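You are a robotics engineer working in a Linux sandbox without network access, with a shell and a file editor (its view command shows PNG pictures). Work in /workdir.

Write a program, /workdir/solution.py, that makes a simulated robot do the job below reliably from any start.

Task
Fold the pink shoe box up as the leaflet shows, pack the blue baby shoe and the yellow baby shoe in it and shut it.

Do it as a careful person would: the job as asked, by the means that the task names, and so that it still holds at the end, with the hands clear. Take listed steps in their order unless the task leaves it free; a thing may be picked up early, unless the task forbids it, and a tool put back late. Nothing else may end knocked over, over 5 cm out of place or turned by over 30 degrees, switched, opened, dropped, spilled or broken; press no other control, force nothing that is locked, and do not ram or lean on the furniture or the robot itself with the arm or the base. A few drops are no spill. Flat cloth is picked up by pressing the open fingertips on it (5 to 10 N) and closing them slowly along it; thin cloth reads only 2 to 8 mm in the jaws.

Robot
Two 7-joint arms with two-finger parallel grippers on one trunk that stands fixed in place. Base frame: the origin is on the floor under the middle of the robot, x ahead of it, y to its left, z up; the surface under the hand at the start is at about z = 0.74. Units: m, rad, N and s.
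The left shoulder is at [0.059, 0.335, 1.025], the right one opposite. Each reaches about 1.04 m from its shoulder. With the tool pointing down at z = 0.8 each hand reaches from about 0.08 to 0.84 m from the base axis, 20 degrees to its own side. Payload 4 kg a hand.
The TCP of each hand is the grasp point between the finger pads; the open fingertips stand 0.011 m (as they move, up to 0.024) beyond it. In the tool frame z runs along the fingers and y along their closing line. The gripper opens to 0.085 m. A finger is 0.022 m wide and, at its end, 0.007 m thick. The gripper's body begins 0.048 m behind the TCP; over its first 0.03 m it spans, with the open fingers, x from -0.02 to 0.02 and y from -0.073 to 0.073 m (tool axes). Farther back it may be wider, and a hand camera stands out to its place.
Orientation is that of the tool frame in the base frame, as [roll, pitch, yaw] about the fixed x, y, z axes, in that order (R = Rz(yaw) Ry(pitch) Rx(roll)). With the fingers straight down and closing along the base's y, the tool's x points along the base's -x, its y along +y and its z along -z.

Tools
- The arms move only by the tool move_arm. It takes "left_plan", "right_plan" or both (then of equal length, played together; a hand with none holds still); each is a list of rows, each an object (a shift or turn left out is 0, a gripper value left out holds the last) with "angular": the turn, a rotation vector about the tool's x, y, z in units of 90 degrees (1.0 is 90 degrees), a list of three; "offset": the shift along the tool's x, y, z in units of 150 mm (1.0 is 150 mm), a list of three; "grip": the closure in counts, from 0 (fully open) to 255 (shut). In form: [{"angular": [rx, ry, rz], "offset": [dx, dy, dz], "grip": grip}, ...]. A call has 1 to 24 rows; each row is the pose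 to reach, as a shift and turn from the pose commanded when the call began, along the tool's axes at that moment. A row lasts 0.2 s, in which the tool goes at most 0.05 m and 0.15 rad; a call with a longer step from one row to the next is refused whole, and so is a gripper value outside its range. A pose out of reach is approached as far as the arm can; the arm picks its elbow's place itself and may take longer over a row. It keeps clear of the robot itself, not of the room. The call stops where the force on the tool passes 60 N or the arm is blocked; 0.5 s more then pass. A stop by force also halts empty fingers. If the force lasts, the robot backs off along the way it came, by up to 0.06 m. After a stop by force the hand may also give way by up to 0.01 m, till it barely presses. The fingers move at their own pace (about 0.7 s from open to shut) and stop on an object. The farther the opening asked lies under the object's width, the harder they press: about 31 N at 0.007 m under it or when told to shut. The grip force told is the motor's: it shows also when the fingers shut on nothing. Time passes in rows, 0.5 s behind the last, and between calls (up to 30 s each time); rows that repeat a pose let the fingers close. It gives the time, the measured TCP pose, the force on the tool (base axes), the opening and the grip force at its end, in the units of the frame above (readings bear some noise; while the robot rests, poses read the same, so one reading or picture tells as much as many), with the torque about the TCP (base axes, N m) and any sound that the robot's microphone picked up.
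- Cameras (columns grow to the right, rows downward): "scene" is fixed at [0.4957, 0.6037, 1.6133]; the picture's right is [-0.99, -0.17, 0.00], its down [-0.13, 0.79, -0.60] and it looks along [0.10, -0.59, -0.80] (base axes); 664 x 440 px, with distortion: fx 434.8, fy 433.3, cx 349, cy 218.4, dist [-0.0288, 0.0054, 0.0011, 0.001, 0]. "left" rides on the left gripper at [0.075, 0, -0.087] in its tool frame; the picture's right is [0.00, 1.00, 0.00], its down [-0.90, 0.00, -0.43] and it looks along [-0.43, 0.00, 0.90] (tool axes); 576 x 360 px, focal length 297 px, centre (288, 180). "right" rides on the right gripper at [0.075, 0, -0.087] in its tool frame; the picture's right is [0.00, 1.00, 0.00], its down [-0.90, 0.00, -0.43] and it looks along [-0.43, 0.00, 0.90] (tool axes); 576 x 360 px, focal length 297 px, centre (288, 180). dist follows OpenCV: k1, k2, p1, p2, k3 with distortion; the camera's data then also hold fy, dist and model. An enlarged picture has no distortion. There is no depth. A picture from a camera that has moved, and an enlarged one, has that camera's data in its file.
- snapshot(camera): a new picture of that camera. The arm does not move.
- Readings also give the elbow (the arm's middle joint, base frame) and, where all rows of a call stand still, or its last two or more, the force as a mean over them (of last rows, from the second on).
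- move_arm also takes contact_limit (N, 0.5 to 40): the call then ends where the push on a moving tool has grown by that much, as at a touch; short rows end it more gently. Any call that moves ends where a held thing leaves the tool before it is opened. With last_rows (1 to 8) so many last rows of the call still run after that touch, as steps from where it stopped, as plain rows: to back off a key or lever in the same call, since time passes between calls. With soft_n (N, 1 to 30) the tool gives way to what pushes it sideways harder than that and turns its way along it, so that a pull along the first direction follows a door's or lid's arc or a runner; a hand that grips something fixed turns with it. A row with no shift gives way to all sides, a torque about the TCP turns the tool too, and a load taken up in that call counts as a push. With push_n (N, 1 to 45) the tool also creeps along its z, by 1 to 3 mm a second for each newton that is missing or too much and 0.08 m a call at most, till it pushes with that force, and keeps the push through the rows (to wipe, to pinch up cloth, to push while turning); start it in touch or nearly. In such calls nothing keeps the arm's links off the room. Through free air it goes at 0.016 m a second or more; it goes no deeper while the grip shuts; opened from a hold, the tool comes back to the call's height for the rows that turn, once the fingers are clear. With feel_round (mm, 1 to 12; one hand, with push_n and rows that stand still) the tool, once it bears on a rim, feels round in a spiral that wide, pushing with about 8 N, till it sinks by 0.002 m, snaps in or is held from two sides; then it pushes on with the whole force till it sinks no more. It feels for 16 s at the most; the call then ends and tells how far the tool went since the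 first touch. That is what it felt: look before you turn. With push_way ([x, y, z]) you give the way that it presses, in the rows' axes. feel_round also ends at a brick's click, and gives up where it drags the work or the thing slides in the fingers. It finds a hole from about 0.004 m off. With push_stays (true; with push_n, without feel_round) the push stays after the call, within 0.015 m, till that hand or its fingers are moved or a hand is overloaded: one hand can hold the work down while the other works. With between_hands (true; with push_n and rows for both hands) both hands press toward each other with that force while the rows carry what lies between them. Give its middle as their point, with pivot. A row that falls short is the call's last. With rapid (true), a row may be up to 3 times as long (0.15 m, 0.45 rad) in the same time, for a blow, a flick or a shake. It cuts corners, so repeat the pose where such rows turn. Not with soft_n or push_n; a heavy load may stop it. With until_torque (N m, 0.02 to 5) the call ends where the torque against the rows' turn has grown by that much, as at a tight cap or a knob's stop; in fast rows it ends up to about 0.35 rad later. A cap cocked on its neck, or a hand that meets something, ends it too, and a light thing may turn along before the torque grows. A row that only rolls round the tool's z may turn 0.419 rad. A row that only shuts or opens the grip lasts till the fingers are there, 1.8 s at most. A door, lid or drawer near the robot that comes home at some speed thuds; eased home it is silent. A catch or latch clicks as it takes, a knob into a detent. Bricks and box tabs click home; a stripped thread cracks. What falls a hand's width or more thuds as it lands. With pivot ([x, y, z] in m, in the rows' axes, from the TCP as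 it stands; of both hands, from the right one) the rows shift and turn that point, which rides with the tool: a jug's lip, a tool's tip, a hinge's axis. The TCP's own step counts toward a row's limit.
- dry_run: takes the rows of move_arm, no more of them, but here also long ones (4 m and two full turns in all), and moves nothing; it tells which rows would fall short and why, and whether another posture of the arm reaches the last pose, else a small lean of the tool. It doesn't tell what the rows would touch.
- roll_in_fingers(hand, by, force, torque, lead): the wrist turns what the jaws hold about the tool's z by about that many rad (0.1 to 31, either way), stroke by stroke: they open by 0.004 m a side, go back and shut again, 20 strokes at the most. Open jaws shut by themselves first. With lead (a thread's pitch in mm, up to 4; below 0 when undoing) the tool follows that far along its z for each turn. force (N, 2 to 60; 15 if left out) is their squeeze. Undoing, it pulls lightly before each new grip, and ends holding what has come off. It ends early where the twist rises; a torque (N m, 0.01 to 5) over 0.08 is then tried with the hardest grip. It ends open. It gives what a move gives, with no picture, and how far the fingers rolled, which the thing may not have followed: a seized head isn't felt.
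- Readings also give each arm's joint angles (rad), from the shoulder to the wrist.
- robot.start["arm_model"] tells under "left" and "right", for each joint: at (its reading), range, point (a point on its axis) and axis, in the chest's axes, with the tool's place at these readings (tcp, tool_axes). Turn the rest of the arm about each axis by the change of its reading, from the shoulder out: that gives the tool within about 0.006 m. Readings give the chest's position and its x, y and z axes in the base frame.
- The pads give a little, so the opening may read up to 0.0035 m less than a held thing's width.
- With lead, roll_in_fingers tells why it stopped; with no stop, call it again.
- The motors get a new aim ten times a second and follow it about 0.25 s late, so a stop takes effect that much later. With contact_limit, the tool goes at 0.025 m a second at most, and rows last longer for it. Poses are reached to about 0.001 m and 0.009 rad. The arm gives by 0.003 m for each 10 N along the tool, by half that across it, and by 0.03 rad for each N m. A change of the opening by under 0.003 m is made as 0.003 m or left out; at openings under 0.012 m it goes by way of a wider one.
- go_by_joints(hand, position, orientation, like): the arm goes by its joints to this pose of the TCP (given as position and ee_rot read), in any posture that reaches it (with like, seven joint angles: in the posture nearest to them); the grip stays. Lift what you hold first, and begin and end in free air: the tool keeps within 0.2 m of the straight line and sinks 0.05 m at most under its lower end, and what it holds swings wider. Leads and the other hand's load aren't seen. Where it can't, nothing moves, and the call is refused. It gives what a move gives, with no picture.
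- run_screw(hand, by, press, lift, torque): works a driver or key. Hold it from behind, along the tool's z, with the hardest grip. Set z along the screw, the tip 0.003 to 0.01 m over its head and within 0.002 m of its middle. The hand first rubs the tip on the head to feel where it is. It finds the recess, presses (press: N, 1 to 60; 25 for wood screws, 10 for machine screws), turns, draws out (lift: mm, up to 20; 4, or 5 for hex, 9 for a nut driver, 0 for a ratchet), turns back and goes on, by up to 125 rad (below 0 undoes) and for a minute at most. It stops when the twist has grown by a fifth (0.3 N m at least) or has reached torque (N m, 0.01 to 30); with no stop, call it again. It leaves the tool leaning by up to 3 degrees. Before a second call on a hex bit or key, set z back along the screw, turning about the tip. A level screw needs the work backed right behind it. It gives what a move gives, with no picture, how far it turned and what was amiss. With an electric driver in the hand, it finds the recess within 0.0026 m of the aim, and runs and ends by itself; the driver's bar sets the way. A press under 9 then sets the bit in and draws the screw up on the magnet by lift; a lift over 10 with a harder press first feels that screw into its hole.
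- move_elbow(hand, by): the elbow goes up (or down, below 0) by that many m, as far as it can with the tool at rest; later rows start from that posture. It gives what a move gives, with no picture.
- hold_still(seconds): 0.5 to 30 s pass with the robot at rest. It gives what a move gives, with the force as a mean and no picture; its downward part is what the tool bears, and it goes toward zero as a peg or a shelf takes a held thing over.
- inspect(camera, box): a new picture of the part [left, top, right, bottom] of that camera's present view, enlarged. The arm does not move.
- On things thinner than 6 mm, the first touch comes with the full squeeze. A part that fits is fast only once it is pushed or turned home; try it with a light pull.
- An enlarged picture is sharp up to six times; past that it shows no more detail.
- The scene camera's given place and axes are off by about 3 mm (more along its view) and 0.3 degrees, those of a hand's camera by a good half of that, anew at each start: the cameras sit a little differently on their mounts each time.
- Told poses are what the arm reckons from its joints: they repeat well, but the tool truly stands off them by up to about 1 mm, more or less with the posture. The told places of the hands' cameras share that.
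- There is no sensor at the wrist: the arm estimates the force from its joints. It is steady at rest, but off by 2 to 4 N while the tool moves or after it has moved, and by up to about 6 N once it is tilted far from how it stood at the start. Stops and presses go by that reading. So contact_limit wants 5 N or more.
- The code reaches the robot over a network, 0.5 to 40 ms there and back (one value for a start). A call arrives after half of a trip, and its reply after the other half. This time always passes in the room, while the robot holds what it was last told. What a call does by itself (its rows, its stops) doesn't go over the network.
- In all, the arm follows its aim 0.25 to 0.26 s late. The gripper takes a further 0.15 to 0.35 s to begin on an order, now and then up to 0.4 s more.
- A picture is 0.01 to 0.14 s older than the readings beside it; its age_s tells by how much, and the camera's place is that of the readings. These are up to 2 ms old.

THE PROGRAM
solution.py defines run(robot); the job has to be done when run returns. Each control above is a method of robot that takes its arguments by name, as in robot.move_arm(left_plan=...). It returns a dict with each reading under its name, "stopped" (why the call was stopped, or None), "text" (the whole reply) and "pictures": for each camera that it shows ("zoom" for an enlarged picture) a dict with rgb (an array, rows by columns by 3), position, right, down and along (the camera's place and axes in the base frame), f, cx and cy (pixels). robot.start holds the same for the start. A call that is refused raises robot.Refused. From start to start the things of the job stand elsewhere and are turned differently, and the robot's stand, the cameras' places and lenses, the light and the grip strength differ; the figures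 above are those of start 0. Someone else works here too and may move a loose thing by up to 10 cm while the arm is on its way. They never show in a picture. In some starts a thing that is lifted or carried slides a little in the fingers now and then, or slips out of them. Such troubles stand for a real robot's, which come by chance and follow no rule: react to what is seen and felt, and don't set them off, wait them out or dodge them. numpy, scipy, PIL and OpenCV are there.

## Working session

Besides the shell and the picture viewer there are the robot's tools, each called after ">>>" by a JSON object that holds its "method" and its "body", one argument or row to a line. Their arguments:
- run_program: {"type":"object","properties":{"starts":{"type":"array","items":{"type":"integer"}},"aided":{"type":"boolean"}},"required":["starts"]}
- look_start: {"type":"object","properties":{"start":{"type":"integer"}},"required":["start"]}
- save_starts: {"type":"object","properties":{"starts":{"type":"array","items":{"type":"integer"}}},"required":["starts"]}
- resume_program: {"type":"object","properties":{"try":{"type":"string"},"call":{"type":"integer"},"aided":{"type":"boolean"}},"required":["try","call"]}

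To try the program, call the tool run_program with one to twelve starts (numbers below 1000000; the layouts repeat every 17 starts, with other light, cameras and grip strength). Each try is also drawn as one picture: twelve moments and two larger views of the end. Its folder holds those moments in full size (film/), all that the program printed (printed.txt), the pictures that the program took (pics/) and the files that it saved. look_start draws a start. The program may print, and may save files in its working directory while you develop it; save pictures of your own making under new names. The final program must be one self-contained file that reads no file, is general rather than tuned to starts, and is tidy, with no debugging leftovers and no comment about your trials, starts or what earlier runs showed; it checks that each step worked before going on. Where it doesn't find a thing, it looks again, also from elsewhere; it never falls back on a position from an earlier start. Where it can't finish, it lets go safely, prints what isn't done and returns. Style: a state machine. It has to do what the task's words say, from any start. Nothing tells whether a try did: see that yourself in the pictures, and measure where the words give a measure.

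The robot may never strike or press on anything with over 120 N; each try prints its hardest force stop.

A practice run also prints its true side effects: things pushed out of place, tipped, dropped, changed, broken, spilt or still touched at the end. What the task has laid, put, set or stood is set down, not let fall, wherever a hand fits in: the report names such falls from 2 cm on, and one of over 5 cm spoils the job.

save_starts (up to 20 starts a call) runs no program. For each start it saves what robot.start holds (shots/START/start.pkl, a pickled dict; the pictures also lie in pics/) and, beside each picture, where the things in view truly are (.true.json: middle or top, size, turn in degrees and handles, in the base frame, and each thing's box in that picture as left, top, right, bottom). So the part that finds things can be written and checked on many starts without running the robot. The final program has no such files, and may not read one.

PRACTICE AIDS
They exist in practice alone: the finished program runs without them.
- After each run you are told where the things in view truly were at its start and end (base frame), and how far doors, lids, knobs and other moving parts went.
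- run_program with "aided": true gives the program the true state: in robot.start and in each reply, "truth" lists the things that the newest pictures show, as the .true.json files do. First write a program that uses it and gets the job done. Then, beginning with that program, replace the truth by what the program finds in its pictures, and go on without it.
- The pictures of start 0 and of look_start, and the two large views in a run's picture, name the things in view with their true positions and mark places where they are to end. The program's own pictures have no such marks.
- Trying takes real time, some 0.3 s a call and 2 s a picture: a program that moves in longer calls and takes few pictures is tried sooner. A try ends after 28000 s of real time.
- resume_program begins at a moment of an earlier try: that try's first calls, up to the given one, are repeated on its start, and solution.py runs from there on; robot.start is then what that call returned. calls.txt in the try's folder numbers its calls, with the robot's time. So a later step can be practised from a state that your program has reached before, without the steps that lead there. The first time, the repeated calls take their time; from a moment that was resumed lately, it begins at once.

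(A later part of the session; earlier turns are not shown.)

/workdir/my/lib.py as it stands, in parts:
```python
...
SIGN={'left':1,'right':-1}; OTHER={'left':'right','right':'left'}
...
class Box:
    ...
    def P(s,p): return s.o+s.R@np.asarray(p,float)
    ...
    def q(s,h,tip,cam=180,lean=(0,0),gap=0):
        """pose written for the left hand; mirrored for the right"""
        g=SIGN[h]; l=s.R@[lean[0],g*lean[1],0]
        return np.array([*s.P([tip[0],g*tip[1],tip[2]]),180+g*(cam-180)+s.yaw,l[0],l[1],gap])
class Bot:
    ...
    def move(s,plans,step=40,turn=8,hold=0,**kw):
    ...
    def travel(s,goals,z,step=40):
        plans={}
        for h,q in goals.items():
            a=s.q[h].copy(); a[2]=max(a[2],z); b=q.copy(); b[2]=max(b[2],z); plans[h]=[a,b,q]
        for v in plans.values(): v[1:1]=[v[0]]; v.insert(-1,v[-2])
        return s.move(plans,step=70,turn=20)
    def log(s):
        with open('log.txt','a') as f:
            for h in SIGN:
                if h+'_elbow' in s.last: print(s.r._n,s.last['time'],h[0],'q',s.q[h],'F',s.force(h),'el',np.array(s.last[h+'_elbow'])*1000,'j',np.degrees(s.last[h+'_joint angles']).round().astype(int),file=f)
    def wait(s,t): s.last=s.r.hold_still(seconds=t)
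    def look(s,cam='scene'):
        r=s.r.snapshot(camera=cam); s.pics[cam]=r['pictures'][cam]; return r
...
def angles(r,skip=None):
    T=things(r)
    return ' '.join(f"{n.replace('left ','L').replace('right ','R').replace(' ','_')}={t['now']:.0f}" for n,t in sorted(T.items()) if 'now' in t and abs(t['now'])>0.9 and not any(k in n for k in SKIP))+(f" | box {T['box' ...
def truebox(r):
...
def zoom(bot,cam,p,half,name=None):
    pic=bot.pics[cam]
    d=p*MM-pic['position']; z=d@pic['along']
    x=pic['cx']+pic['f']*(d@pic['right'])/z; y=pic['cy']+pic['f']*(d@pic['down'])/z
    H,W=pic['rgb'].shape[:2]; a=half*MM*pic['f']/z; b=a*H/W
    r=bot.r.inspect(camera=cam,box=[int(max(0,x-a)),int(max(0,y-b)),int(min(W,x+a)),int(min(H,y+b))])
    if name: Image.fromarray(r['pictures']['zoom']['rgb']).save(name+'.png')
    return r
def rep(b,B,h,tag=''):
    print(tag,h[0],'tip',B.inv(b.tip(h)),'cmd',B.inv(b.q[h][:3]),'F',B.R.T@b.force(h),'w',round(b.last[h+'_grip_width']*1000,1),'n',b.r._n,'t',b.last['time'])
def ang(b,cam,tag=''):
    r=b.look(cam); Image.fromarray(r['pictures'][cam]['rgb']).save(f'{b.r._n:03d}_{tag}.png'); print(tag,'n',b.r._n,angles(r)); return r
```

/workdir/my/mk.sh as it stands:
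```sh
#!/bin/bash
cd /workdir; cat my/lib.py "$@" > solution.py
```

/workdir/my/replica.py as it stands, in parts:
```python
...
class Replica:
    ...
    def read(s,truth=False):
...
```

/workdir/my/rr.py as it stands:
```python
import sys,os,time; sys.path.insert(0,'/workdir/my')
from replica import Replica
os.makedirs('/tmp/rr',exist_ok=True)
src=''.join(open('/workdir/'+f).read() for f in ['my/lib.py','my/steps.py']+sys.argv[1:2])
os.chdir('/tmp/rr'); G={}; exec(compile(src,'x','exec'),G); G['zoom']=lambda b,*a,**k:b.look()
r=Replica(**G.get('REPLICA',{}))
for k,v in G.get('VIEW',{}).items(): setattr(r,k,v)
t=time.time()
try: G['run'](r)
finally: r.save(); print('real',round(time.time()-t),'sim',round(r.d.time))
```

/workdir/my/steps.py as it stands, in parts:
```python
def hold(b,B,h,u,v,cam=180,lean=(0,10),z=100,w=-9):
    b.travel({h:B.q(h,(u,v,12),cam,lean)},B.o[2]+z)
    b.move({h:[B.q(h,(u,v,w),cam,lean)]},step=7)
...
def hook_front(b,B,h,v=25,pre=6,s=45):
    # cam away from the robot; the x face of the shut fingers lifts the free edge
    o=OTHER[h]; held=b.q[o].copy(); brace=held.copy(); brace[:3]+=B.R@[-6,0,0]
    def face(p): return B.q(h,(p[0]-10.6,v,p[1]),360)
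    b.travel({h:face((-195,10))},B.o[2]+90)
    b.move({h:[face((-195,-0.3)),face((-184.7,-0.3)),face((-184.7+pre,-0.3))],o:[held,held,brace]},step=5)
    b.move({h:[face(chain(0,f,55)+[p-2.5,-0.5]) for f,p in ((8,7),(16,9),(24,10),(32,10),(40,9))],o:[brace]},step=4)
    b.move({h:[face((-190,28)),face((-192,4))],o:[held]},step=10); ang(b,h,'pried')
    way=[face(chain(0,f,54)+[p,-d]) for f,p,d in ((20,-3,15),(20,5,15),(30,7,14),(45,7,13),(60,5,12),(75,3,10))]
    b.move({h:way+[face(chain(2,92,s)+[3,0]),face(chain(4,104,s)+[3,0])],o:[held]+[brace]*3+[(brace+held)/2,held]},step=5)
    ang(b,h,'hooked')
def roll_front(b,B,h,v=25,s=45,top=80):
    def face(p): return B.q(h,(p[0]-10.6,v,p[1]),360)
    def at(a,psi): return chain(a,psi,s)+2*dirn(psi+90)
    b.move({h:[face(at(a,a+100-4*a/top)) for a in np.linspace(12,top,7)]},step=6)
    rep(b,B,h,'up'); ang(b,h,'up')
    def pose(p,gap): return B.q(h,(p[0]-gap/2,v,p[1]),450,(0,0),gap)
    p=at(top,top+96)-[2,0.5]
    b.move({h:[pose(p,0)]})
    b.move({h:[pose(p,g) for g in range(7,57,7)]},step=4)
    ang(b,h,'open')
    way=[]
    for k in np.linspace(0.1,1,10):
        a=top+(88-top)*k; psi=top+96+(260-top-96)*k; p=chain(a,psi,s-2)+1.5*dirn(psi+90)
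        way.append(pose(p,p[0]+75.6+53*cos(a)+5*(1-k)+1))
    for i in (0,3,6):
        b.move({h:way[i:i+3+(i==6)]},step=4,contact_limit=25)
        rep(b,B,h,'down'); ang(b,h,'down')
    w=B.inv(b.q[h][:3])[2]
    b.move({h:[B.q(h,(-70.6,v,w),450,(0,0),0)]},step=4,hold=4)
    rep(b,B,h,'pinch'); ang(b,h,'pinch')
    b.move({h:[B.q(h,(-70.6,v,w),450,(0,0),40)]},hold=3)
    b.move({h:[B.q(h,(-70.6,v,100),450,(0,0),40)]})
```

>>> {"method": "run_program", "body": {
  "starts": [15,0],
  "aided": true
}}

```text
start 15: the program ran to its end; ended at 131 s after 56 calls; force stops 0; side effects: none; picture: runs/021_start15/film.png
truly, at the start (base frame, m): pink shoe box middle [0.441, 0.015, 0.741], turned -98.0 degrees; blue baby shoe middle [0.403, 0.27, 0.755], turned -162.0 degrees; pink shoe box inside top [0.442, 0.015, 0.743], turned -98.0 degrees; yellow baby shoe middle [0.401, -0.229, 0.755], turned 150.0 degrees; pink shoe box left back ear middle [0.557, 0.123, 0.741], turned to 0.0 degrees (shut 90.0, open 0.0); pink shoe box left side middle [0.458, 0.137, 0.741], turned to 0.0 degrees (shut 90.0, open 0.0); pink shoe box right back ear middle [0.522, -0.121, 0.741], turned to 0.0 degrees (shut 90.0, open 0.0); pink shoe box right side middle [0.423, -0.107, 0.741], turned to 0.0 degrees (shut 90.0, open 0.0); pink shoe box left lid wing middle [0.654, 0.098, 0.741], turned to 0.0 degrees (shut 90.0, open 0.0); pink shoe box left front ear middle [0.359, 0.151, 0.741], turned to -0.0 degrees (shut 90.0, open 0.0); pink shoe box right lid wing middle [0.622, -0.124, 0.741], turned to 0.0 degrees (shut 90.0, open 0.0); duster middle [0.564, 0.555, 0.759], its own corners [[0.633, 0.6, 0.741], [0.612, 0.526, 0.758], [0.474, 0.504,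 0.741], [0.477, 0.587, 0.751]], 24% lying open; pink shoe box right front ear middle [0.324, -0.092, 0.741], turned to -0.0 degrees (shut 90.0, open 0.0); pink shoe box back wall middle [0.54, 0.001, 0.741], turned to -0.0 degrees (shut 90.0, open 0.0); pink shoe box lid middle [0.635, -0.013, 0.741], turned to 0.0 degrees (shut 90.0, open 0.0); pink shoe box front wall middle [0.341, 0.03, 0.741], turned to -0.0 degrees (shut 90.0, open 0.0)
truly, at the end (base frame, m): pink shoe box middle [0.445, 0.013, 0.742], turned -95.0 degrees; blue baby shoe middle [0.403, 0.27, 0.755], turned -162.0 degrees; pink shoe box inside top [0.447, 0.013, 0.743], turned -95.0 degrees; yellow baby shoe middle [0.401, -0.229, 0.755], turned 150.0 degrees; pink shoe box left side middle [0.454, 0.113, 0.768], turned to 81.9 degrees (shut 90.0, open 0.0); pink shoe box right side middle [0.436, -0.086, 0.768], turned to 82.8 degrees (shut 90.0, open 0.0); pink shoe box left front ear middle [0.377, 0.091, 0.772], turned to 81.6 degrees (shut 90.0, open 0.0); pink shoe box right front ear middle [0.365, -0.051, 0.771], turned to 83.1 degrees (shut 90.0, open 0.0); pink shoe box left back ear middle [0.525, 0.078, 0.772], turned to 84.6 degrees (shut 90.0, open 0.0); pink shoe box right back ear middle [0.512, -0.064, 0.772], turned to 84.5 degrees (shut 90.0, open 0.0); pink shoe box front wall middle [0.345, 0.022, 0.742], turned to 0.1 degrees (shut 90.0, open 0.0); pink shoe box back wall middle [0.546, 0.005, 0.742], turned to -0.2 degrees (shut 90.0, open 0.0); pink shoe box wall top middle [0.315, 0.025, 0.742], turned to -0.0 degrees (shut 90.0, open 0.0); pink shoe box right lid wing middle [0.634, -0.116, 0.742], turned to 0.1 degrees (shut 90.0, open 0.0); pink shoe box left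 lid wing middle [0.654, 0.108, 0.742], turned to 0.1 degrees (shut 90.0, open 0.0); pink shoe box inner wall middle [0.286, 0.027, 0.742], turned to -0.0 degrees (shut 90.0, open 0.0)
truly, parts that move: pink shoe box left back ear turns from 90 (shut) to 0 (open) degrees: 0 at the start, -27.9 to 147.9 on the way, 84.6 at the end; pink shoe box left side turns from 90 (shut) to 0 (open) degrees: 0 at the start, 0 to 146.4 on the way, 81.9 at the end; pink shoe box right back ear turns from 90 (shut) to 0 (open) degrees: 0 at the start, -27.9 to 147.6 on the way, 84.5 at the end; pink shoe box right side turns from 90 (shut) to 0 (open) degrees: 0 at the start, 0 to 146.7 on the way, 82.8 at the end; pink shoe box left lid wing turns from 90 (shut) to 0 (open) degrees: 0 at the start, 0 to 0.1 on the way, 0.1 at the end; pink shoe box left front ear turns from 90 (shut) to 0 (open) degrees: -0 at the start, -27.9 to 143.2 on the way, 81.6 at the end; pink shoe box right lid wing turns from 90 (shut) to 0 (open) degrees: 0 at the start, 0 to 0.1 on the way, 0.1 at the end; pink shoe box right front ear turns from 90 (shut) to 0 (open) degrees: -0 at the start, -27.9 to 145.2 on the way, 83.1 at the end
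[440.8  15.4 740. ] -8.29218270352307
press l tip [ -0.3 121.8   2.5] cmd [ -0. 122.  -2.] F [-2.3  1.   9.4] w 0.0 n 3 t 3.8
press r tip [   0.7 -122.3    2.3] cmd [   0. -122.   -2.] F [-0.2 -1.  11. ] w 0.0 n 3 t 3.8
squared [442.2  13.  740. ] -4.529747416477762 goal [440.8  12.3 740. ]
over l tip [-24.7  69.7  22.3] cmd [-25.   67.9  19.2] F [1.2 6.6 4.9] w 0.0 n 14 t 29.4
side n 16 Lback_ear=-12 Lfront_ear=-12 Lside=85 | box [0.443, 0.012, 0.741] -94.0 tilt 0
over r tip [-25.2 -71.3  21.6] cmd [-25.  -67.9  19.2] F [ 0.5 -9.5  8.1] w 0.0 n 25 t 55.1
side n 27 Lback_ear=-12 Lfront_ear=-12 Lside=85 Rback_ear=-12 Rfront_ear=-12 Rside=85 | box [0.444, 0.014, 0.741] -95.0 tilt 0
ear r tip [-31.8 -74.7  22.2] cmd [-31.7 -74.4  21.9] F [0.7 0.2 1.4] w 7.6 n 34 t 74.6
ear n 36 Lback_ear=-12 Lfront_ear=-12 Rfront_ear=83 Rside=82 | box [0.445, 0.013, 0.742] -95.0 tilt 0
ear r tip [ 31.8 -74.7  22.1] cmd [ 31.7 -74.4  21.9] F [1.1 2.3 2.1] w 6.4 n 39 t 88.2
ear n 41 Lback_ear=-12 Lside=84 Rback_ear=85 Rfront_ear=83 Rside=83 | box [0.445, 0.013, 0.742] -95.0 tilt 0
ear l tip [-31.8  74.1  21.8] cmd [-31.7  74.4  21.9] F [ 1.3  1.4 -1.6] w 8.0 n 48 t 109.7
ear n 50 Lfront_ear=82 Lside=84 Rback_ear=85 Rfront_ear=83 | box [0.445, 0.013, 0.742] -95.0 tilt 0
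ear l tip [31.4 74.1 22.4] cmd [31.7 74.4 21.9] F [-0.2 -0.8 -1.3] w 7.2 n 53 t 123.1
ear n 55 Lback_ear=85 Lfront_ear=82 Lside=82 Rback_ear=84 Rfront_ear=83 Rside=83 | box [0.445, 0.013, 0.742] -95.0 tilt 0
[445.2  13.2 740. ] -5.044990909901187 Lback_ear=85 Lfront_ear=82 Lside=82 Rback_ear=84 Rfront_ear=83 Rside=83 | box [0.445, 0.013, 0.742] -95.0 tilt 0 57

start 0: the program ran to its end; ended at 134 s after 56 calls; force stops 1, the hardest at 60 N; side effects: none; picture: runs/021_start0/film.png
truly, at the start (base frame, m): pink shoe box middle [0.545, -0.054, 0.741], turned -51.0 degrees; blue baby shoe middle [0.525, 0.328, 0.755], turned 90.0 degrees; pink shoe box inside top [0.546, -0.053, 0.743], turned -51.0 degrees; yellow baby shoe middle [0.461, -0.306, 0.755], turned 69.0 degrees; pink shoe box left back ear middle [0.546, 0.105, 0.741], turned to 0.0 degrees (shut 90.0, open 0.0); pink shoe box left lid wing middle [0.631, 0.158, 0.741], turned to 0.0 degrees (shut 90.0, open 0.0); pink shoe box left side middle [0.468, 0.042, 0.741], turned to 0.0 degrees (shut 90.0, open 0.0); pink shoe box right front ear middle [0.544, -0.213, 0.741], turned to -0.0 degrees (shut 90.0, open 0.0); pink shoe box back wall middle [0.624, 0.009, 0.741], turned to -0.0 degrees (shut 90.0, open 0.0); pink shoe box lid middle [0.698, 0.069, 0.741], turned to 0.0 degrees (shut 90.0, open 0.0); pink shoe box inner wall middle [0.42, -0.154, 0.741], turned to 0.0 degrees (shut 90.0, open 0.0); pink shoe box wall top middle [0.443, -0.136, 0.741], turned to -0.0 degrees (shut 90.0, open 0.0); pink shoe box front wall middle [0.466, -0.117, 0.741], turned to -0.0 degrees (shut 90.0, open 0.0); pink shoe box left front ear middle [0.39, -0.02, 0.741], turned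 to -0.0 degrees (shut 90.0, open 0.0); pink shoe box right side middle [0.622, -0.15, 0.741], turned to 0.0 degrees (shut 90.0, open 0.0); pink shoe box lid flap middle [0.77, 0.125, 0.741], turned to 0.0 degrees (shut 90.0, open 0.0)
truly, at the end (base frame, m): pink shoe box middle [0.485, -0.049, 0.742], turned -92.0 degrees; blue baby shoe middle [0.525, 0.328, 0.755], turned 90.0 degrees; pink shoe box inside top [0.487, -0.049, 0.743], turned -92.0 degrees; yellow baby shoe middle [0.461, -0.306, 0.755], turned 69.0 degrees; pink shoe box left back ear middle [0.588, 0.053, 0.767], turned to -8.9 degrees (shut 90.0, open 0.0); pink shoe box lid middle [0.681, -0.055, 0.741], turned to -0.0 degrees (shut 90.0, open 0.0); pink shoe box lid flap middle [0.772, -0.058, 0.742], turned to 0.1 degrees (shut 90.0, open 0.0); pink shoe box right lid wing middle [0.681, -0.167, 0.742], turned to 0.0 degrees (shut 90.0, open 0.0); pink shoe box left side middle [0.488, 0.051, 0.768], turned to 82.0 degrees (shut 90.0, open 0.0); pink shoe box back wall middle [0.586, -0.052, 0.741], turned to 0.0 degrees (shut 90.0, open 0.0); pink shoe box left lid wing middle [0.688, 0.057, 0.742], turned to 0.3 degrees (shut 90.0, open 0.0); pink shoe box right back ear middle [0.556, -0.122, 0.771], turned to 83.9 degrees (shut 90.0, open 0.0); pink shoe box left front ear middle [0.413, 0.025, 0.772], turned to 82.9 degrees (shut 90.0, open 0.0); pink shoe box right side middle [0.482, -0.149, 0.768], turned to 82.8 degrees (shut 90.0, open 0.0); pink shoe box right front ear middle [0.408, -0.117, 0.771], turned to 82.0 degrees (shut 90.0, open 0.0); pink shoe box front wall middle [0.384, -0.046, 0.742], turned to -0.1 degrees (shut 90.0, open 0.0)
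truly, parts that move: pink shoe box left back ear turns from 90 (shut) to 0 (open) degrees: 0 at the start, -25.3 to 0.3 on the way, -8.9 at the end; pink shoe box left lid wing turns from 90 (shut) to 0 (open) degrees: 0 at the start, 0 to 0.3 on the way, 0.3 at the end; pink shoe box left side turns from 90 (shut) to 0 (open) degrees: 0 at the start, 0 to 145.4 on the way, 82 at the end; pink shoe box right front ear turns from 90 (shut) to 0 (open) degrees: -0 at the start, -25.1 to 144.1 on the way, 82 at the end; pink shoe box back wall turns from 90 (shut) to 0 (open) degrees: -0 at the start, -0.7 to 5.2 on the way, 0 at the end; pink shoe box lid turns from 90 (shut) to 0 (open) degrees: 0 at the start, -0.1 to 0.5 on the way, -0 at the end; pink shoe box inner wall turns from 90 (shut) to 0 (open) degrees: 0 at the start, 0 to 0 on the way, -0 at the end; pink shoe box wall top turns from 90 (shut) to 0 (open) degrees: -0 at the start, -0 to -0 on the way, -0 at the end
3 t 4.0
press r tip [   0.6 -122.1    2.6] cmd [   0. -122.   -2.] F [-1.5  2.3  6.6] w 0.0 n 3 t 4.0
squared [546.1 -44.9 740. ] 17.092590661456367 goal [545.  -43.2 740. ]
over l tip [-25.5  68.4  23.3] cmd [-25.   67.9  19.2] F [-0.4  7.   5.5] w 0.0 n 14 t 32.0
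side n 16 Lback_ear=-10 Lfront_ear=-10 Lside=84 | box [0.549, -0.047, 0.741] -72.0 tilt 0
over r tip [-24.6 -70.3  24.4] cmd [-25.  -67.9  19.2] F [-1.4 -4.8  5.7] w 0.0 n 25 t 57.9
side n 27 Lback_ear=-10 Lfront_ear=-10 Lside=84 Rback_ear=-10 Rfront_ear=-10 Rside=84 | box [0.549, -0.045, 0.741] -73.0 tilt 0
ear r tip [-31.2 -74.4  22.5] cmd [-31.7 -74.4  21.9] F [ 1.9  1.9 -2. ] w 7.3 n 34 t 77.8
ear n 36 Lback_ear=-10 Lfront_ear=-10 Rfront_ear=82 Rside=84 | box [0.55, -0.045, 0.742] -73.0 tilt 0
ear r tip [ 31.5 -74.5  22. ] cmd [ 31.7 -74.4  21.9] F [-0.1  2.3  0.3] w 7.3 n 39 t 91.5
ear n 41 Lback_ear=-10 Lside=84 Rback_ear=84 Rfront_ear=82 Rside=83 | box [0.55, -0.045, 0.742] -73.0 tilt 0
   TEXT 43 ['right hand out of reach, approached as far as the arm can: row 8 (row 8: joint 4 at its end (1 is at the shoulder); short by 0.034 m and 0.262 rad)']
   TEXT 44 ['right hand out of reach, approached as far as the arm can: row 3 (row 3: joint 4 at its end (1 is at the shoulder); short by 0.05 m and 0.244 rad)']
   TEXT 45 ['right hand out of reach, approached as far as the arm can: row 2 (row 2: joint 4 at its end (1 is at the shoulder); short by 0.008 m and 0.035 rad)']
ear l tip [-32.   73.8  22.4] cmd [-31.7  74.4  21.9] F [-0.5 -0.8 -2.7] w 2.8 n 48 t 115.0
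ear n 50 Lback_ear=-10 Lfront_ear=83 Lside=84 Rback_ear=84 Rfront_ear=82 Rside=83 | box [0.553, -0.036, 0.742] -68.0 tilt 0
   TEXT 51 ['stopped in row 10 (left hand): the force on the tool passed its limit at 60 N (the readings are from after the stop); the commanded pose is now the measured one']
   TEXT 52 ['stopped in row 8 (left hand): the held thing left the tool; the commanded pose is now the measured one']
ear l tip [111.   70.   34.2] cmd [111.   70.   33.5] F [-1.6  1.5 -0.1] w 26.0 n 53 t 127.2
ear n 55 Lback_ear=-9 Lfront_ear=83 Lside=82 Rback_ear=84 Rfront_ear=82 Rside=83 | box [0.485, -0.049, 0.742] -92.0 tilt 0
   TEXT 56 ['right hand out of reach, approached as far as the arm can: row 1 (row 1: joint 4 at its end (1 is at the shoulder); short by 0.012 m and 0.0 rad)']
[485.  -48.8 740. ] -1.755488731427537 Lback_ear=-9 Lfront_ear=83 Lside=82 Rback_ear=84 Rfront_ear=82 Rside=83 | box [0.485, -0.049, 0.742] -92.0 tilt 0 57
```

```bash
cd /workdir
awk 'NR%1==0' runs/021_start15/log.txt | sed 's/  */ /g' | grep -E '^(2|3|6|9|13|17|20|24|28|29|32|33|35|37|38|42|43|46|47|51|52|56) ' | cut -c1-170
```

```text
2 2.5 l q [458.4 136.1 755. 216.7 0. 0. 0. ] F [-0.9 1.3 -2. ] el [ 319. 249.9 1347. ] j [ 18 40 -11 106 14 35 105]
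2 2.5 r q [ 423.2 -105.3 755. 126.7 0. 0. 0. ] F [-0.9 0.1 0.6] el [ 294.1 -212.2 1354.1] j [ 28 39 -5 109 6 32 89]
3 3.8 l q [458.4 136.1 738. 216.7 0. 0. 0. ] F [-2.1 1.3 9.4] el [ 327.1 247. 1340. ] j [ 19 42 -11 107 14 33 105]
3 3.8 r q [ 423.2 -105.3 738. 126.7 0. 0. 0. ] F [-0.3 -1. 11. ] el [ 302.1 -208. 1347.1] j [ 28 40 -5 110 7 30 89]
6 8.2 l q [430.7 184.4 840. 265.5 0. 0. 0. ] F [ 0.8 -1.8 0. ] el [ 235.1 273.2 1403.1] j [ 20 26 -2 111 1 43 72]
6 8.2 r q [469.3 -24.3 840. 175.5 -0.8 -10. 0. ] F [-0.6 -0.7 1.4] el [ 313.9 -281.9 1357.1] j [ 12 38 -30 95 16 45 129]
9 12.9 l q [430.6 183. 750. 265.5 0. 0. 0. ] F [-0.3 -1.8 -2.7] el [ 299.1 248. 1360.9] j [ 20 37 -2 115 2 28 71]
9 12.9 r q [469.3 -24.3 731. 175.5 -0.8 -10. 0. ] F [-5.6 -4.8 27. ] el [ 360. -256. 1310.9] j [ 15 48 -26 100 21 31 126]
13 23.9 l q [422.6 82.7 759.2 265.5 1.6 19.9 0. ] F [0.6 9.7 9.9] el [ 327. 316.9 1350. ] j [ 4 40 -21 116 -17 21 90]
13 23.9 r q [469.3 -24.3 731. 175.5 -0.8 -10. 0. ] F [-4.3 -5.6 26.3] el [ 360.1 -255.9 1311. ] j [ 15 48 -26 100 21 31 126]
17 33.9 l q [474.9 45.5 840. 175.5 0.8 10. 0. ] F [ 0.3 -2. -1.8] el [ 333.8 319.1 1344. ] j [ 4 41 -40 95 22 48 135]
17 33.9 r q [ 403.9 -154.5 840. 85.5 0. 0. 0. ] F [1.7 1.1 1.9] el [ 207. -229. 1406.] j [ 36 25 13 114 -8 43 67]
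20 38.5 l q [474.9 45.5 731. 175.5 0.8 10. 0. ] F [-6.5 5.2 22.5] el [ 378.1 295.1 1298.3] j [ 8 50 -34 99 29 35 131]
20 38.5 r q [ 404. -153.1 750. 85.5 0. 0. 0. ] F [ 1.8 -0.8 0.4] el [ 271.9 -198.9 1364.1] j [ 33 36 8 118 -11 27 69]
24 49.6 l q [474.9 45.5 731. 175.5 0.8 10. 0. ] F [-3.8 6.2 21.3] el [ 378.1 295.1 1298.3] j [ 7 50 -34 99 29 35 131]
24 49.6 r q [411.9 -52.8 759.2 85.5 -1.6 -19.9 0. ] F [ -1.8 -12.2 12.9] el [ 308. -270. 1360.] j [ 15 37 -14 119 -33 16 91]
28 59.3 l q [434.9 174.1 850. 245.5 0.2 3. 0. ] F [ 0. -0.7 -1.3] el [ 240. 301.1 1404.1] j [ 11 26 -12 110 3 44 90]
28 59.3 r q [ 409.6 -144.9 850. 105.5 -0.2 -3. 44. ] F [2. 1.4 0.4] el [ 224.8 -277.2 1408.1] j [ 19 24 -8 112 1 42 78]
29 62.4 l q [651.3 56.6 830. 355.5 8.8 9.3 0. ] F [-0.7 -0.6 -2.6] el [ 394.2 151. 1207.1] j [ 29 64 35 41 -42 89 -1]
29 62.4 r q [323.9 -88. 830. 175.5 -0.2 -3. 44. ] F [ 0.6 -0.1 1.4] el [ 228. -277. 1407.] j [ 19 25 -27 121 16 35 118]
32 66.8 l q [651.3 56.6 735. 355.5 8.8 9.3 0. ] F [-4.5 1.4 9.9] el [ 406. 142. 1173.2] j [ 29 69 33 47 -43 79 3]
32 66.8 r q [319.2 -80.7 761.4 183.5 -0.1 -1. 44. ] F [0.7 0.3 1.8] el [ 273. -223.2 1371.9] j [ 28 35 -20 123 25 26 115]
33 70.5 l q [651.3 56.6 735. 355.5 8.8 9.3 0. ] F [-4. 1.1 9.6] el [ 406. 142. 1173.2] j [ 29 69 33 47 -43 79 3]
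33 70.5 r q [404.7 -58.6 761.9 25.5 -0.1 -1. 7. ] F [0.9 0.2 1.4] el [ 228. -123.2 1349.9] j [ 52 39 21 109 -25 36 10]
35 77.5 l q [651.3 56.6 735. 355.5 8.8 9.3 0. ] F [-3.8 1. 9.5] el [ 406. 142. 1173.2] j [ 29 69 33 47 -43 79 3]
35 77.5 r q [367.5 -34.1 817.3 85.5 -0.1 -1. 24. ] F [ 1.1 -0.7 0.8] el [ 207. -173. 1386.1] j [ 48 31 7 108 -6 41 48]
37 80.3 l q [651.3 56.6 735. 355.5 8.8 9.3 0. ] F [-3.6 1. 9.1] el [ 406. 142. 1173.2] j [ 29 69 33 47 -43 79 3]
37 80.3 r q [549. -98.9 761.4 -12.5 -0.1 -1. 44. ] F [ 2.2 -1.8 1.4] el [ 305.1 -112. 1289.2] j [ 43 51 32 87 -33 52 -12]
38 84.2 l q [651.3 56.6 735. 355.5 8.8 9.3 0. ] F [-3.6 0.9 9.5] el [ 406. 142. 1173.2] j [ 29 69 33 47 -43 79 3]
38 84.2 r q [468. -63.6 761.9 145.5 -0.1 -1. 7. ] F [1.2 2.3 1.9] el [ 317.1 -206.9 1334.9] j [ 27 43 -9 98 8 39 106]
42 94.3 l q [434.9 174.1 850. 245.5 0.2 3. 44. ] F [-0.1 -2.4 -2.5] el [ 267.9 355. 1390. ] j [ -5 30 -36 109 20 46 74]
42 94.3 r q [ 409.6 -144.9 850. 105.5 -0.2 -3. 0. ] F [ 0.9 -0.4 -0.3] el [ 214. -259. 1410.1] j [ 27 24 1 113 -4 42 83]
43 97.4 l q [341.2 131.3 830. 175.5 0.2 3. 44. ] F [ 1. -0.4 -1.9] el [ 279. 362. 1383.] j [ -6 32 -54 122 36 42 114]
43 97.4 r q [641.8 -63. 830. -4.5 7.2 -10.6 0. ] F [ 1.5 -0.1 0.7] el [ 376. -139.1 1227. ] j [ 32 61 39 51 -45 84 -5]
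46 102.0 l q [335.4 124.9 761.4 167.5 0.1 1. 44. ] F [ 0.3 -1. -0.8] el [ 328. 312.9 1349. ] j [ 5 40 -43 125 51 34 107]
46 102.0 r q [641.8 -63. 735. -4.5 7.2 -10.6 0. ] F [-4.7 -3.2 13.9] el [ 391.9 -129.1 1187. ] j [ 32 67 38 55 -48 76 -1]
47 105.7 l q [416.4 89.6 761.9 325.5 0.1 1. 7. ] F [ 1.9 0.9 -0.9] el [ 275. 191.2 1359.1] j [ 34 37 2 109 -4 33 5]
47 105.7 r q [641.8 -63. 735. -4.5 7.2 -10.6 0. ] F [-3.8 -3. 13.4] el [ 391.9 -129.1 1187. ] j [ 32 67 38 55 -48 76 -1]
51 115.3 l q [565.2 106.7 761.4 363.5 0.1 1. 44. ] F [ 1.6 -2.3 -0.1] el [ 340.8 183.1 1302.1] j [ 29 49 10 83 -11 48 -18]
51 115.3 r q [641.8 -63. 735. -4.5 7.2 -10.6 0. ] F [-3.6 -3. 13.5] el [ 391.9 -129.1 1187. ] j [ 32 67 38 55 -48 76 -1]
52 119.1 l q [479.7 84.6 761.9 205.5 0.1 1. 7. ] F [-0.3 -0.8 -1.1] el [ 359. 279.9 1316. ] j [ 11 47 -30 97 30 44 100]
52 119.1 r q [641.8 -63. 735. -4.5 7.2 -10.6 0. ] F [-3.2 -2.8 13. ] el [ 391.9 -129.1 1187. ] j [ 32 67 38 55 -48 76 -1]
56 130.8 l q [453.3 152.6 860. 175.5 0. 0. 0. ] F [-1.4 -0.4 -2.7] el [ 283.1 337. 1381.9] j [ 0 32 -36 103 23 52 138]
56 130.8 r q [ 431.1 -126.6 860. 175.5 0. 0. 0. ] F [0.1 0.2 1.1] el [ 326.1 -380. 1346.9] j [ -9 41 -59 104 41 60 109]
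```

```bash
cd /workdir && python3 - <<'E'
s=open('my/steps.py').read()
s=s.replace("v,p[1]),360)","v,p[1]),180)").replace("450,(0,0)","270,(0,0)")
s=s.replace("ang(b,h,'pried')","ang(b,o,'pried')").replace("ang(b,h,'hooked')","ang(b,o,'hooked')").replace("ang(b,h,'up')","ang(b,OTHER[h],'up')").replace("ang(b,h,'open')","ang(b,OTHER[h],'open')").replace("ang(b,h,'down')","ang(b,OTHER[h],'down')").replace("ang(b,h,'pinch')","ang(b,OTHER[h],'pinch')")
open('my/steps.py','w').write(s)
s=open('my/lib.py').read()
s=s.replace("    def wait(s,t)","""    def elbow(s,h,by=0.2):
        if 'left_elbow' in s.last:
            s.last=s.r.move_elbow(hand=h,by=by); s.log()
    def wait(s,t)""")
open('my/lib.py','w').write(s)
E
cat > my/e5.py <<'E'
REPLICA=dict(o=(441,15),yaw=-5,sets={'side':82,'ear':83})
VIEW=dict(views=[(60,30)],centre=(-60,0,50),verbose=1,scale=1.4)
def run(robot):
    b=Bot(robot); r=b.look('left'); B=truebox(r); print(B.o,B.yaw,angles(r))
    h='left';o='right'
    b.travel({h:B.q(h,(-195,90,120),180),o:B.q(o,(25,90,120),360,(28,0))},860)
    b.elbow(o)
    hold(b,B,o,28,25,360,(28,0),z=60,w=-11)
    hook_front(b,B,h); roll_front(b,B,h); ang(b,o,'end')
    b.travel({h:B.q(h,(-20,200,200),250) for h in SIGN},900)
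    r=zoom(b,'scene',B.P([0,0,30]),200,'end'); print(angles(r),robot._n)
E
python3 my/rr.py my/e5.py 2>&1 | tail -32 | cut -c1-200; my/mk.sh my/steps.py my/e5.py; tail -3 runs/021_start15/calls.txt
```

```text
[441.  15. 740.] -4.9999999999999964 Lfront_ear=83 Lside=82 Rfront_ear=83 Rside=82 | box [0.441, 0.015, 0.742] -95.0 tilt 0
pried n 9 Lfront_ear=83 Lside=82 Rfront_ear=83 Rside=82 wall_top=13 | box [0.442, 0.015, 0.741] -95.4 tilt 0
hooked n 11 front_wall=7 inner_wall=7 Lfront_ear=83 Lside=82 Rfront_ear=83 Rside=82 wall_top=83 | box [0.444, 0.015, 0.741] -95.7 tilt 0
up l tip [-49.3  25.   58.2] cmd [-49.3  25.   58.2] F [ 0.  0. -0.] w 0 n 12 t 24.5
up n 13 front_wall=25 Lfront_ear=83 Lside=82 Rfront_ear=83 Rside=82 wall_top=50 | box [0.445, 0.015, 0.741] -96.3 tilt 0
     . 14 NEAR left outerm/right pod:14
     . 15 NEAR left outerm/right pod:20
open n 16 front_wall=25 Lfront_ear=83 Lside=82 Rfront_ear=83 Rside=82 wall_top=50 | box [0.445, 0.015, 0.741] -96.4 tilt 0
     . 17 NEAR left outerm/right pod:29
down l tip [-64.  25.  43.] cmd [-64.  25.  43.] F [ 0. -0.  0.] w 46.3 n 17 t 31.4
down n 18 front_wall=25 Lfront_ear=83 Lside=82 Rfront_ear=83 Rside=82 wall_top=50 | box [0.445, 0.015, 0.741] -96.4 tilt 0
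     . 19 NEAR left outerm/right pod:27
down l tip [-65.3  25.   29.9] cmd [-65.3  25.   29.9] F [-0. -0.  0.] w 36.0 n 19 t 33.1
down n 20 front_wall=25 Lfront_ear=83 Lside=82 Rfront_ear=83 Rside=82 wall_top=50 | box [0.445, 0.015, 0.741] -96.5 tilt 0
down l tip [-70.6  25.   20.3] cmd [-70.6  25.   20.3] F [-0. -0.  0.] w 15.7 n 21 t 34.4
down n 22 front_wall=25 Lfront_ear=83 Lside=82 Rfront_ear=83 Rside=82 wall_top=50 | box [0.445, 0.015, 0.741] -96.5 tilt 0
pinch l tip [-70.6  25.   20.3] cmd [-70.6  25.   20.3] F [0. 0. 0.] w 0 n 23 t 35.9
pinch n 24 front_wall=25 Lfront_ear=83 Lside=82 Rfront_ear=83 Rside=82 wall_top=50 | box [0.445, 0.015, 0.741] -96.5 tilt 0
end n 27 front_wall=25 Lfront_ear=83 Lside=82 Rfront_ear=83 Rside=82 wall_top=50 | box [0.446, 0.015, 0.741] -96.5 tilt 0
     . 28 NEAR left outerm/right outerm:27
front_wall=24 Lfront_ear=83 Lside=82 Rfront_ear=83 Rside=82 wall_top=50 | box [0.446, 0.015, 0.741] -96.5 tilt 0 29
real 7 sim 41
54 126.7 s snapshot
55 130.8 s move_arm
56 130.8 s snapshot
```

>>> {"method": "resume_program", "body": {
  "try": "021_start15",
  "call": 56,
  "aided": true
}}

```text
start 15: the program ran to its end; ended at 181 s after 31 calls; force stops 0; side effects: none; picture: runs/022_start15/film.png
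truly, at the start (base frame, m): pink shoe box middle [0.441, 0.015, 0.741], turned -98.0 degrees; blue baby shoe middle [0.403, 0.27, 0.755], turned -162.0 degrees; pink shoe box inside top [0.442, 0.015, 0.743], turned -98.0 degrees; yellow baby shoe middle [0.401, -0.229, 0.755], turned 150.0 degrees; pink shoe box left back ear middle [0.557, 0.123, 0.741], turned to 0.0 degrees (shut 90.0, open 0.0); pink shoe box left side middle [0.458, 0.137, 0.741], turned to 0.0 degrees (shut 90.0, open 0.0); pink shoe box right back ear middle [0.522, -0.121, 0.741], turned to 0.0 degrees (shut 90.0, open 0.0); pink shoe box right side middle [0.423, -0.107, 0.741], turned to 0.0 degrees (shut 90.0, open 0.0); pink shoe box left lid wing middle [0.654, 0.098, 0.741], turned to 0.0 degrees (shut 90.0, open 0.0); pink shoe box left front ear middle [0.359, 0.151, 0.741], turned to -0.0 degrees (shut 90.0, open 0.0); pink shoe box right lid wing middle [0.622, -0.124, 0.741], turned to 0.0 degrees (shut 90.0, open 0.0); duster middle [0.564, 0.555, 0.759], its own corners [[0.633, 0.6, 0.741], [0.612, 0.526, 0.758], [0.474, 0.504, 0.741], [0.477, 0.587, 0.751]], 24% lying open; pink shoe box right front ear middle [0.324, -0.092, 0.741], turned to -0.0 degrees (shut 90.0, open 0.0); pink shoe box back wall middle [0.54, 0.001, 0.741], turned to -0.0 degrees (shut 90.0, open 0.0); pink shoe box lid middle [0.635, -0.013, 0.741], turned to 0.0 degrees (shut 90.0, open 0.0); pink shoe box front wall middle [0.341, 0.03, 0.741], turned to -0.0 degrees (shut 90.0, open 0.0)
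truly, at the end (base frame, m): pink shoe box middle [0.442, 0.018, 0.741], turned -95.0 degrees; blue baby shoe middle [0.403, 0.27, 0.755], turned -162.0 degrees; pink shoe box inside top [0.443, 0.018, 0.743], turned -95.0 degrees; yellow baby shoe middle [0.401, -0.229, 0.755], turned 150.0 degrees; pink shoe box left side middle [0.449, 0.117, 0.768], turned to 85.2 degrees (shut 90.0, open 0.0); pink shoe box right side middle [0.434, -0.08, 0.768], turned to 85.6 degrees (shut 90.0, open 0.0); pink shoe box left front ear middle [0.373, 0.094, 0.77], turned to 83.3 degrees (shut 90.0, open 0.0); pink shoe box left back ear middle [0.52, 0.082, 0.77], turned to 84.4 degrees (shut 90.0, open 0.0); pink shoe box right front ear middle [0.362, -0.045, 0.77], turned to 83.6 degrees (shut 90.0, open 0.0); pink shoe box inner wall middle [0.353, 0.025, 0.804], turned to 74.0 degrees (shut 90.0, open 0.0); pink shoe box right back ear middle [0.511, -0.057, 0.77], turned to 80.1 degrees (shut 90.0, open 0.0); pink shoe box wall top middle [0.333, 0.027, 0.786], turned to 20.0 degrees (shut 90.0, open 0.0); pink shoe box front wall middle [0.351, 0.026, 0.762], turned to 50.5 degrees (shut 90.0, open 0.0); pink shoe box back wall middle [0.542, 0.01, 0.742], turned to 0.0 degrees (shut 90.0, open 0.0); pink shoe box left lid wing middle [0.649, 0.114, 0.742], turned to 0.1 degrees (shut 90.0, open 0.0); pink shoe box right lid wing middle [0.631, -0.109, 0.742], turned to 0.1 degrees (shut 90.0, open 0.0)
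truly, parts that move: pink shoe box left back ear turns from 90 (shut) to 0 (open) degrees: 0 at the start, -27.9 to 147.9 on the way, 84.4 at the end; pink shoe box left side turns from 90 (shut) to 0 (open) degrees: 0 at the start, 0 to 146.4 on the way, 85.2 at the end; pink shoe box right back ear turns from 90 (shut) to 0 (open) degrees: 0 at the start, -27.9 to 147.6 on the way, 80.1 at the end; pink shoe box right side turns from 90 (shut) to 0 (open) degrees: 0 at the start, 0 to 146.7 on the way, 85.6 at the end; pink shoe box left lid wing turns from 90 (shut) to 0 (open) degrees: 0 at the start, 0 to 0.1 on the way, 0.1 at the end; pink shoe box left front ear turns from 90 (shut) to 0 (open) degrees: -0 at the start, -27.9 to 143.2 on the way, 83.3 at the end; pink shoe box right lid wing turns from 90 (shut) to 0 (open) degrees: 0 at the start, 0 to 0.1 on the way, 0.1 at the end; pink shoe box right front ear turns from 90 (shut) to 0 (open) degrees: -0 at the start, -27.9 to 145.2 on the way, 83.6 at the end
[445.2  13.2 740. ] -5.044990909901187 Lfront_ear=82 Lside=82 Rfront_ear=83 Rside=83 | box [0.445, 0.013, 0.742] -95.0 tilt 0
pried n 12 inner_wall=7 Lfront_ear=82 Lside=82 Rfront_ear=83 Rside=83 wall_top=1 | box [0.447, 0.014, 0.741] -95.0 tilt 0
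hooked n 14 front_wall=13 inner_wall=75 Lfront_ear=82 Lside=82 Rfront_ear=83 Rside=83 wall_top=18 | box [0.45, 0.015, 0.741] -96.0 tilt 0
up l tip [-47.8  24.6  61.6] cmd [-49.3  25.   58.2] F [-1.5 -1.4  4.7] w 0.0 n 15 t 159.5
up n 16 front_wall=82 inner_wall=82 Lfront_ear=88 Lside=80 Rfront_ear=88 Rside=82 wall_top=17 | box [0.45, 0.015, 0.741] -96.0 tilt 0
open n 19 front_wall=75 inner_wall=89 Lfront_ear=86 Lside=81 Rfront_ear=86 Rside=82 wall_top=16 | box [0.45, 0.015, 0.741] -96.0 tilt 0
down l tip [-59.7  24.8  48.7] cmd [-64.  25.  43.] F [3.9 1.8 4.5] w 48.0 n 20 t 167.4
down n 21 front_wall=78 inner_wall=102 Lfront_ear=88 Lside=87 Rfront_ear=88 Rside=87 wall_top=16 | box [0.45, 0.015, 0.741] -96.0 tilt 0
down l tip [-57.9  24.6  40. ] cmd [-65.3  25.   29.9] F [ 6.4  1.4 15. ] w 37.6 n 22 t 169.8
down n 23 front_wall=82 inner_wall=119 Lfront_ear=89 Lside=90 Rfront_ear=89 Rside=90 wall_top=9 | box [0.45, 0.015, 0.741] -96.0 tilt 0
   TEXT 24 ['stopped in row 4 (left hand): the held thing left the tool; the commanded pose is now the measured one']
down l tip [-61.7  24.2  25.9] cmd [-61.7  24.2  25.9] F [-0.1 -1.9 -1.9] w 18.4 n 24 t 171.7
down n 25 front_wall=90 inner_wall=134 Lfront_ear=90 Lside=90 Rfront_ear=90 Rside=90 wall_top=25 | box [0.45, 0.016, 0.741] -96.0 tilt 0
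pinch l tip [-70.7  24.6  25.6] cmd [-70.6  25.   25.9] F [ 0.7 -0.2 -3.3] w 12.8 n 26 t 173.8
pinch n 27 front_wall=91 inner_wall=129 Lfront_ear=90 Lside=90 Rfront_ear=90 Rside=90 wall_top=42 | box [0.444, 0.018, 0.742] -95.0 tilt 0
end n 30 front_wall=50 inner_wall=74 Lfront_ear=83 Lside=85 Rfront_ear=84 Rside=86 wall_top=20 | box [0.442, 0.018, 0.741] -95.0 tilt 0
front_wall=50 inner_wall=74 Lfront_ear=83 Lside=85 Rfront_ear=84 Rside=86 wall_top=20 | box [0.442, 0.018, 0.741] -95.0 tilt 0 32
```

```bash
cd /workdir && python3 - <<'E'
s=open('my/steps.py').read()
a=s.index("    for i in (0,3,6):")
s=s[:a]+'''    b.move({h:way[:7]},step=6)
    rep(b,B,h,'down'); ang(b,OTHER[h],'down')
    b.move({h:way[7:]},step=6)
    b.move({h:[B.q(h,(-70.6,v,24),270,(0,0),0)]},step=6,hold=4)
    rep(b,B,h,'pinch'); ang(b,OTHER[h],'pinch')
'''
open('my/steps.py','w').write(s)
E
cat > my/e5.py <<'E'
REPLICA=dict(o=(441,15),yaw=-5,sets={'side':82,'ear':83})
VIEW=dict(views=[(60,30)],centre=(-60,0,50),verbose=1,scale=1.4)
def run(robot):
    b=Bot(robot); r=b.look('left'); B=truebox(r); print(B.o,B.yaw,angles(r))
    h='left';o='right'
    b.travel({h:B.q(h,(-195,90,120),180),o:B.q(o,(25,90,120),360,(28,0))},860)
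    b.elbow(o)
    hold(b,B,o,28,25,360,(28,0),z=60,w=-11)
    hook_front(b,B,h); roll_front(b,B,h)
    for w in (12,2):
        b.move({h:[B.q(h,(-70.6,25,w),270,(0,0),0)]},step=3,hold=2)
        rep(b,B,h,'drag'); ang(b,o,'drag')
    b.move({h:[B.q(h,(-70.6,25,20),270,(0,0),0)]},step=6,hold=2); rep(b,B,h,'back'); ang(b,o,'back')
    b.move({h:[B.q(h,(-70.6,25,20),270,(0,0),30)]},hold=3); ang(b,o,'open')
    b.move({h:[B.q(h,(-70.6,25,100),270,(0,0),30)]}); ang(b,o,'end')
E
my/mk.sh my/steps.py my/e5.py
```

```text
(no output)
```

>>> {"method": "resume_program", "body": {
  "try": "021_start15",
  "call": 56,
  "aided": true
}}

```text
start 15: the program ran to its end; ended at 181 s after 33 calls; force stops 0; side effects: shoe box is still touched; picture: runs/023_start15/film.png
truly, at the start (base frame, m): pink shoe box middle [0.441, 0.015, 0.741], turned -98.0 degrees; blue baby shoe middle [0.403, 0.27, 0.755], turned -162.0 degrees; pink shoe box inside top [0.442, 0.015, 0.743], turned -98.0 degrees; yellow baby shoe middle [0.401, -0.229, 0.755], turned 150.0 degrees; pink shoe box left back ear middle [0.557, 0.123, 0.741], turned to 0.0 degrees (shut 90.0, open 0.0); pink shoe box left side middle [0.458, 0.137, 0.741], turned to 0.0 degrees (shut 90.0, open 0.0); pink shoe box right back ear middle [0.522, -0.121, 0.741], turned to 0.0 degrees (shut 90.0, open 0.0); pink shoe box right side middle [0.423, -0.107, 0.741], turned to 0.0 degrees (shut 90.0, open 0.0); pink shoe box left lid wing middle [0.654, 0.098, 0.741], turned to 0.0 degrees (shut 90.0, open 0.0); pink shoe box left front ear middle [0.359, 0.151, 0.741], turned to -0.0 degrees (shut 90.0, open 0.0); pink shoe box right lid wing middle [0.622, -0.124, 0.741], turned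 to 0.0 degrees (shut 90.0, open 0.0); duster middle [0.564, 0.555, 0.759], its own corners [[0.633, 0.6, 0.741], [0.612, 0.526, 0.758], [0.474, 0.504, 0.741], [0.477, 0.587, 0.751]], 24% lying open; pink shoe box right front ear middle [0.324, -0.092, 0.741], turned to -0.0 degrees (shut 90.0, open 0.0); pink shoe box back wall middle [0.54, 0.001, 0.741], turned to -0.0 degrees (shut 90.0, open 0.0); pink shoe box lid middle [0.635, -0.013, 0.741], turned to 0.0 degrees (shut 90.0, open 0.0); pink shoe box front wall middle [0.341, 0.03, 0.741], turned to -0.0 degrees (shut 90.0, open 0.0)
truly, at the end (base frame, m): pink shoe box middle [0.448, 0.015, 0.741], turned -95.0 degrees; blue baby shoe middle [0.403, 0.27, 0.755], turned -162.0 degrees; pink shoe box inside top [0.45, 0.015, 0.743], turned -95.0 degrees; yellow baby shoe middle [0.401, -0.229, 0.755], turned 150.0 degrees; pink shoe box right back ear middle [0.515, -0.061, 0.77], turned to 84.5 degrees (shut 90.0, open 0.0); pink shoe box inner wall middle [0.365, 0.023, 0.8], turned to 74.0 degrees (shut 90.0, open 0.0); pink shoe box back wall middle [0.548, 0.006, 0.741], turned to 0.2 degrees (shut 90.0, open 0.0); pink shoe box right side middle [0.439, -0.083, 0.768], turned to 85.6 degrees (shut 90.0, open 0.0); pink shoe box wall top middle [0.341, 0.026, 0.787], turned to 31.7 degrees (shut 90.0, open 0.0); pink shoe box left back ear middle [0.528, 0.078, 0.77], turned to 84.6 degrees (shut 90.0, open 0.0); pink shoe box front wall middle [0.358, 0.024, 0.762], turned to 51.8 degrees (shut 90.0, open 0.0); pink shoe box left front ear middle [0.381, 0.092, 0.77], turned to 83.6 degrees (shut 90.0, open 0.0); pink shoe box right front ear middle [0.368, -0.047, 0.77], turned to 83.9 degrees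 (shut 90.0, open 0.0); pink shoe box left side middle [0.457, 0.114, 0.768], turned to 85.2 degrees (shut 90.0, open 0.0); pink shoe box lid middle [0.643, -0.003, 0.742], turned to -0.2 degrees (shut 90.0, open 0.0); pink shoe box right lid wing middle [0.636, -0.115, 0.742], turned to 0.1 degrees (shut 90.0, open 0.0)
truly, parts that move: pink shoe box left back ear turns from 90 (shut) to 0 (open) degrees: 0 at the start, 0 to 84.6 on the way, 84.6 at the end; pink shoe box left side turns from 90 (shut) to 0 (open) degrees: 0 at the start, 0 to 90.3 on the way, 85.2 at the end; pink shoe box right back ear turns from 90 (shut) to 0 (open) degrees: 0 at the start, 0 to 84.5 on the way, 84.5 at the end; pink shoe box right side turns from 90 (shut) to 0 (open) degrees: 0 at the start, 0 to 90.3 on the way, 85.6 at the end; pink shoe box left lid wing turns from 90 (shut) to 0 (open) degrees: 0 at the start, 0 to 0.1 on the way, 0.1 at the end; pink shoe box left front ear turns from 90 (shut) to 0 (open) degrees: -0 at the start, -0 to 92.5 on the way, 83.6 at the end; pink shoe box right lid wing turns from 90 (shut) to 0 (open) degrees: 0 at the start, 0 to 0.1 on the way, 0.1 at the end; pink shoe box right front ear turns from 90 (shut) to 0 (open) degrees: -0 at the start, -0 to 92.8 on the way, 83.9 at the end
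[445.2  13.2 740. ] -5.044990909901187 Lfront_ear=82 Lside=82 Rfront_ear=83 Rside=83 | box [0.445, 0.013, 0.742] -95.0 tilt 0
pried n 12 inner_wall=6 Lfront_ear=82 Lside=82 Rfront_ear=83 Rside=83 wall_top=3 | box [0.447, 0.014, 0.741] -95.0 tilt 0
hooked n 14 front_wall=13 inner_wall=73 Lfront_ear=82 Lside=82 Rfront_ear=83 Rside=83 wall_top=20 | box [0.45, 0.015, 0.741] -96.0 tilt 0
up l tip [-48.8  23.4  61.6] cmd [-49.3  25.   58.2] F [-2.8 -2.4  3.3] w 0.0 n 15 t 159.6
up n 16 front_wall=84 inner_wall=78 Lfront_ear=88 Lside=80 Rfront_ear=88 Rside=82 wall_top=19 | box [0.45, 0.015, 0.741] -96.0 tilt 0
open n 19 front_wall=75 inner_wall=87 Lfront_ear=86 Lside=81 Rfront_ear=87 Rside=82 wall_top=18 | box [0.45, 0.015, 0.741] -96.0 tilt 0
down l tip [-61.7  23.9  28.8] cmd [-66.4  25.   26.5] F [ 6.3 -0.7 -0.4] w 32.0 n 20 t 167.8
down n 21 front_wall=89 inner_wall=129 Lfront_ear=90 Lside=90 Rfront_ear=90 Rside=90 wall_top=17 | box [0.45, 0.015, 0.741] -96.0 tilt 0
pinch l tip [-66.2  23.5  24.7] cmd [-70.6  25.   24. ] F [ 7.6 -1.6 -4.4] w 12.0 n 23 t 171.5
pinch n 24 front_wall=91 inner_wall=128 Lfront_ear=90 Lside=90 Rfront_ear=90 Rside=90 wall_top=45 | box [0.448, 0.015, 0.741] -96.0 tilt 0
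drag l tip [-68.   23.5  23.6] cmd [-70.6  25.   12. ] F [-1.5  0.7 19. ] w 9.2 n 25 t 173.5
drag n 26 front_wall=90 inner_wall=122 Lfront_ear=90 Lside=90 Rfront_ear=90 Rside=90 wall_top=58 | box [0.448, 0.015, 0.741] -95.0 tilt 0
drag l tip [-68.   23.5  23.4] cmd [-70.6  25.    2. ] F [-5.4  4.2 38.3] w 9.2 n 27 t 175.4
drag n 28 front_wall=90 inner_wall=120 Lfront_ear=90 Lside=90 Rfront_ear=90 Rside=90 wall_top=60 | box [0.448, 0.015, 0.741] -95.0 tilt 0
back l tip [-68.   23.5  23.3] cmd [-70.6  25.   20. ] F [ 2.4 -1.8  1.2] w 9.2 n 29 t 177.2
back n 30 front_wall=90 inner_wall=120 Lfront_ear=90 Lside=90 Rfront_ear=90 Rside=90 wall_top=60 | box [0.448, 0.015, 0.741] -95.0 tilt 0
open n 32 front_wall=89 inner_wall=115 Lfront_ear=90 Lside=90 Rfront_ear=90 Rside=90 wall_top=49 | box [0.448, 0.015, 0.741] -95.0 tilt 0
end n 34 front_wall=52 inner_wall=74 Lfront_ear=84 Lside=85 Rfront_ear=84 Rside=86 wall_top=32 | box [0.448, 0.015, 0.741] -95.0 tilt 0
```

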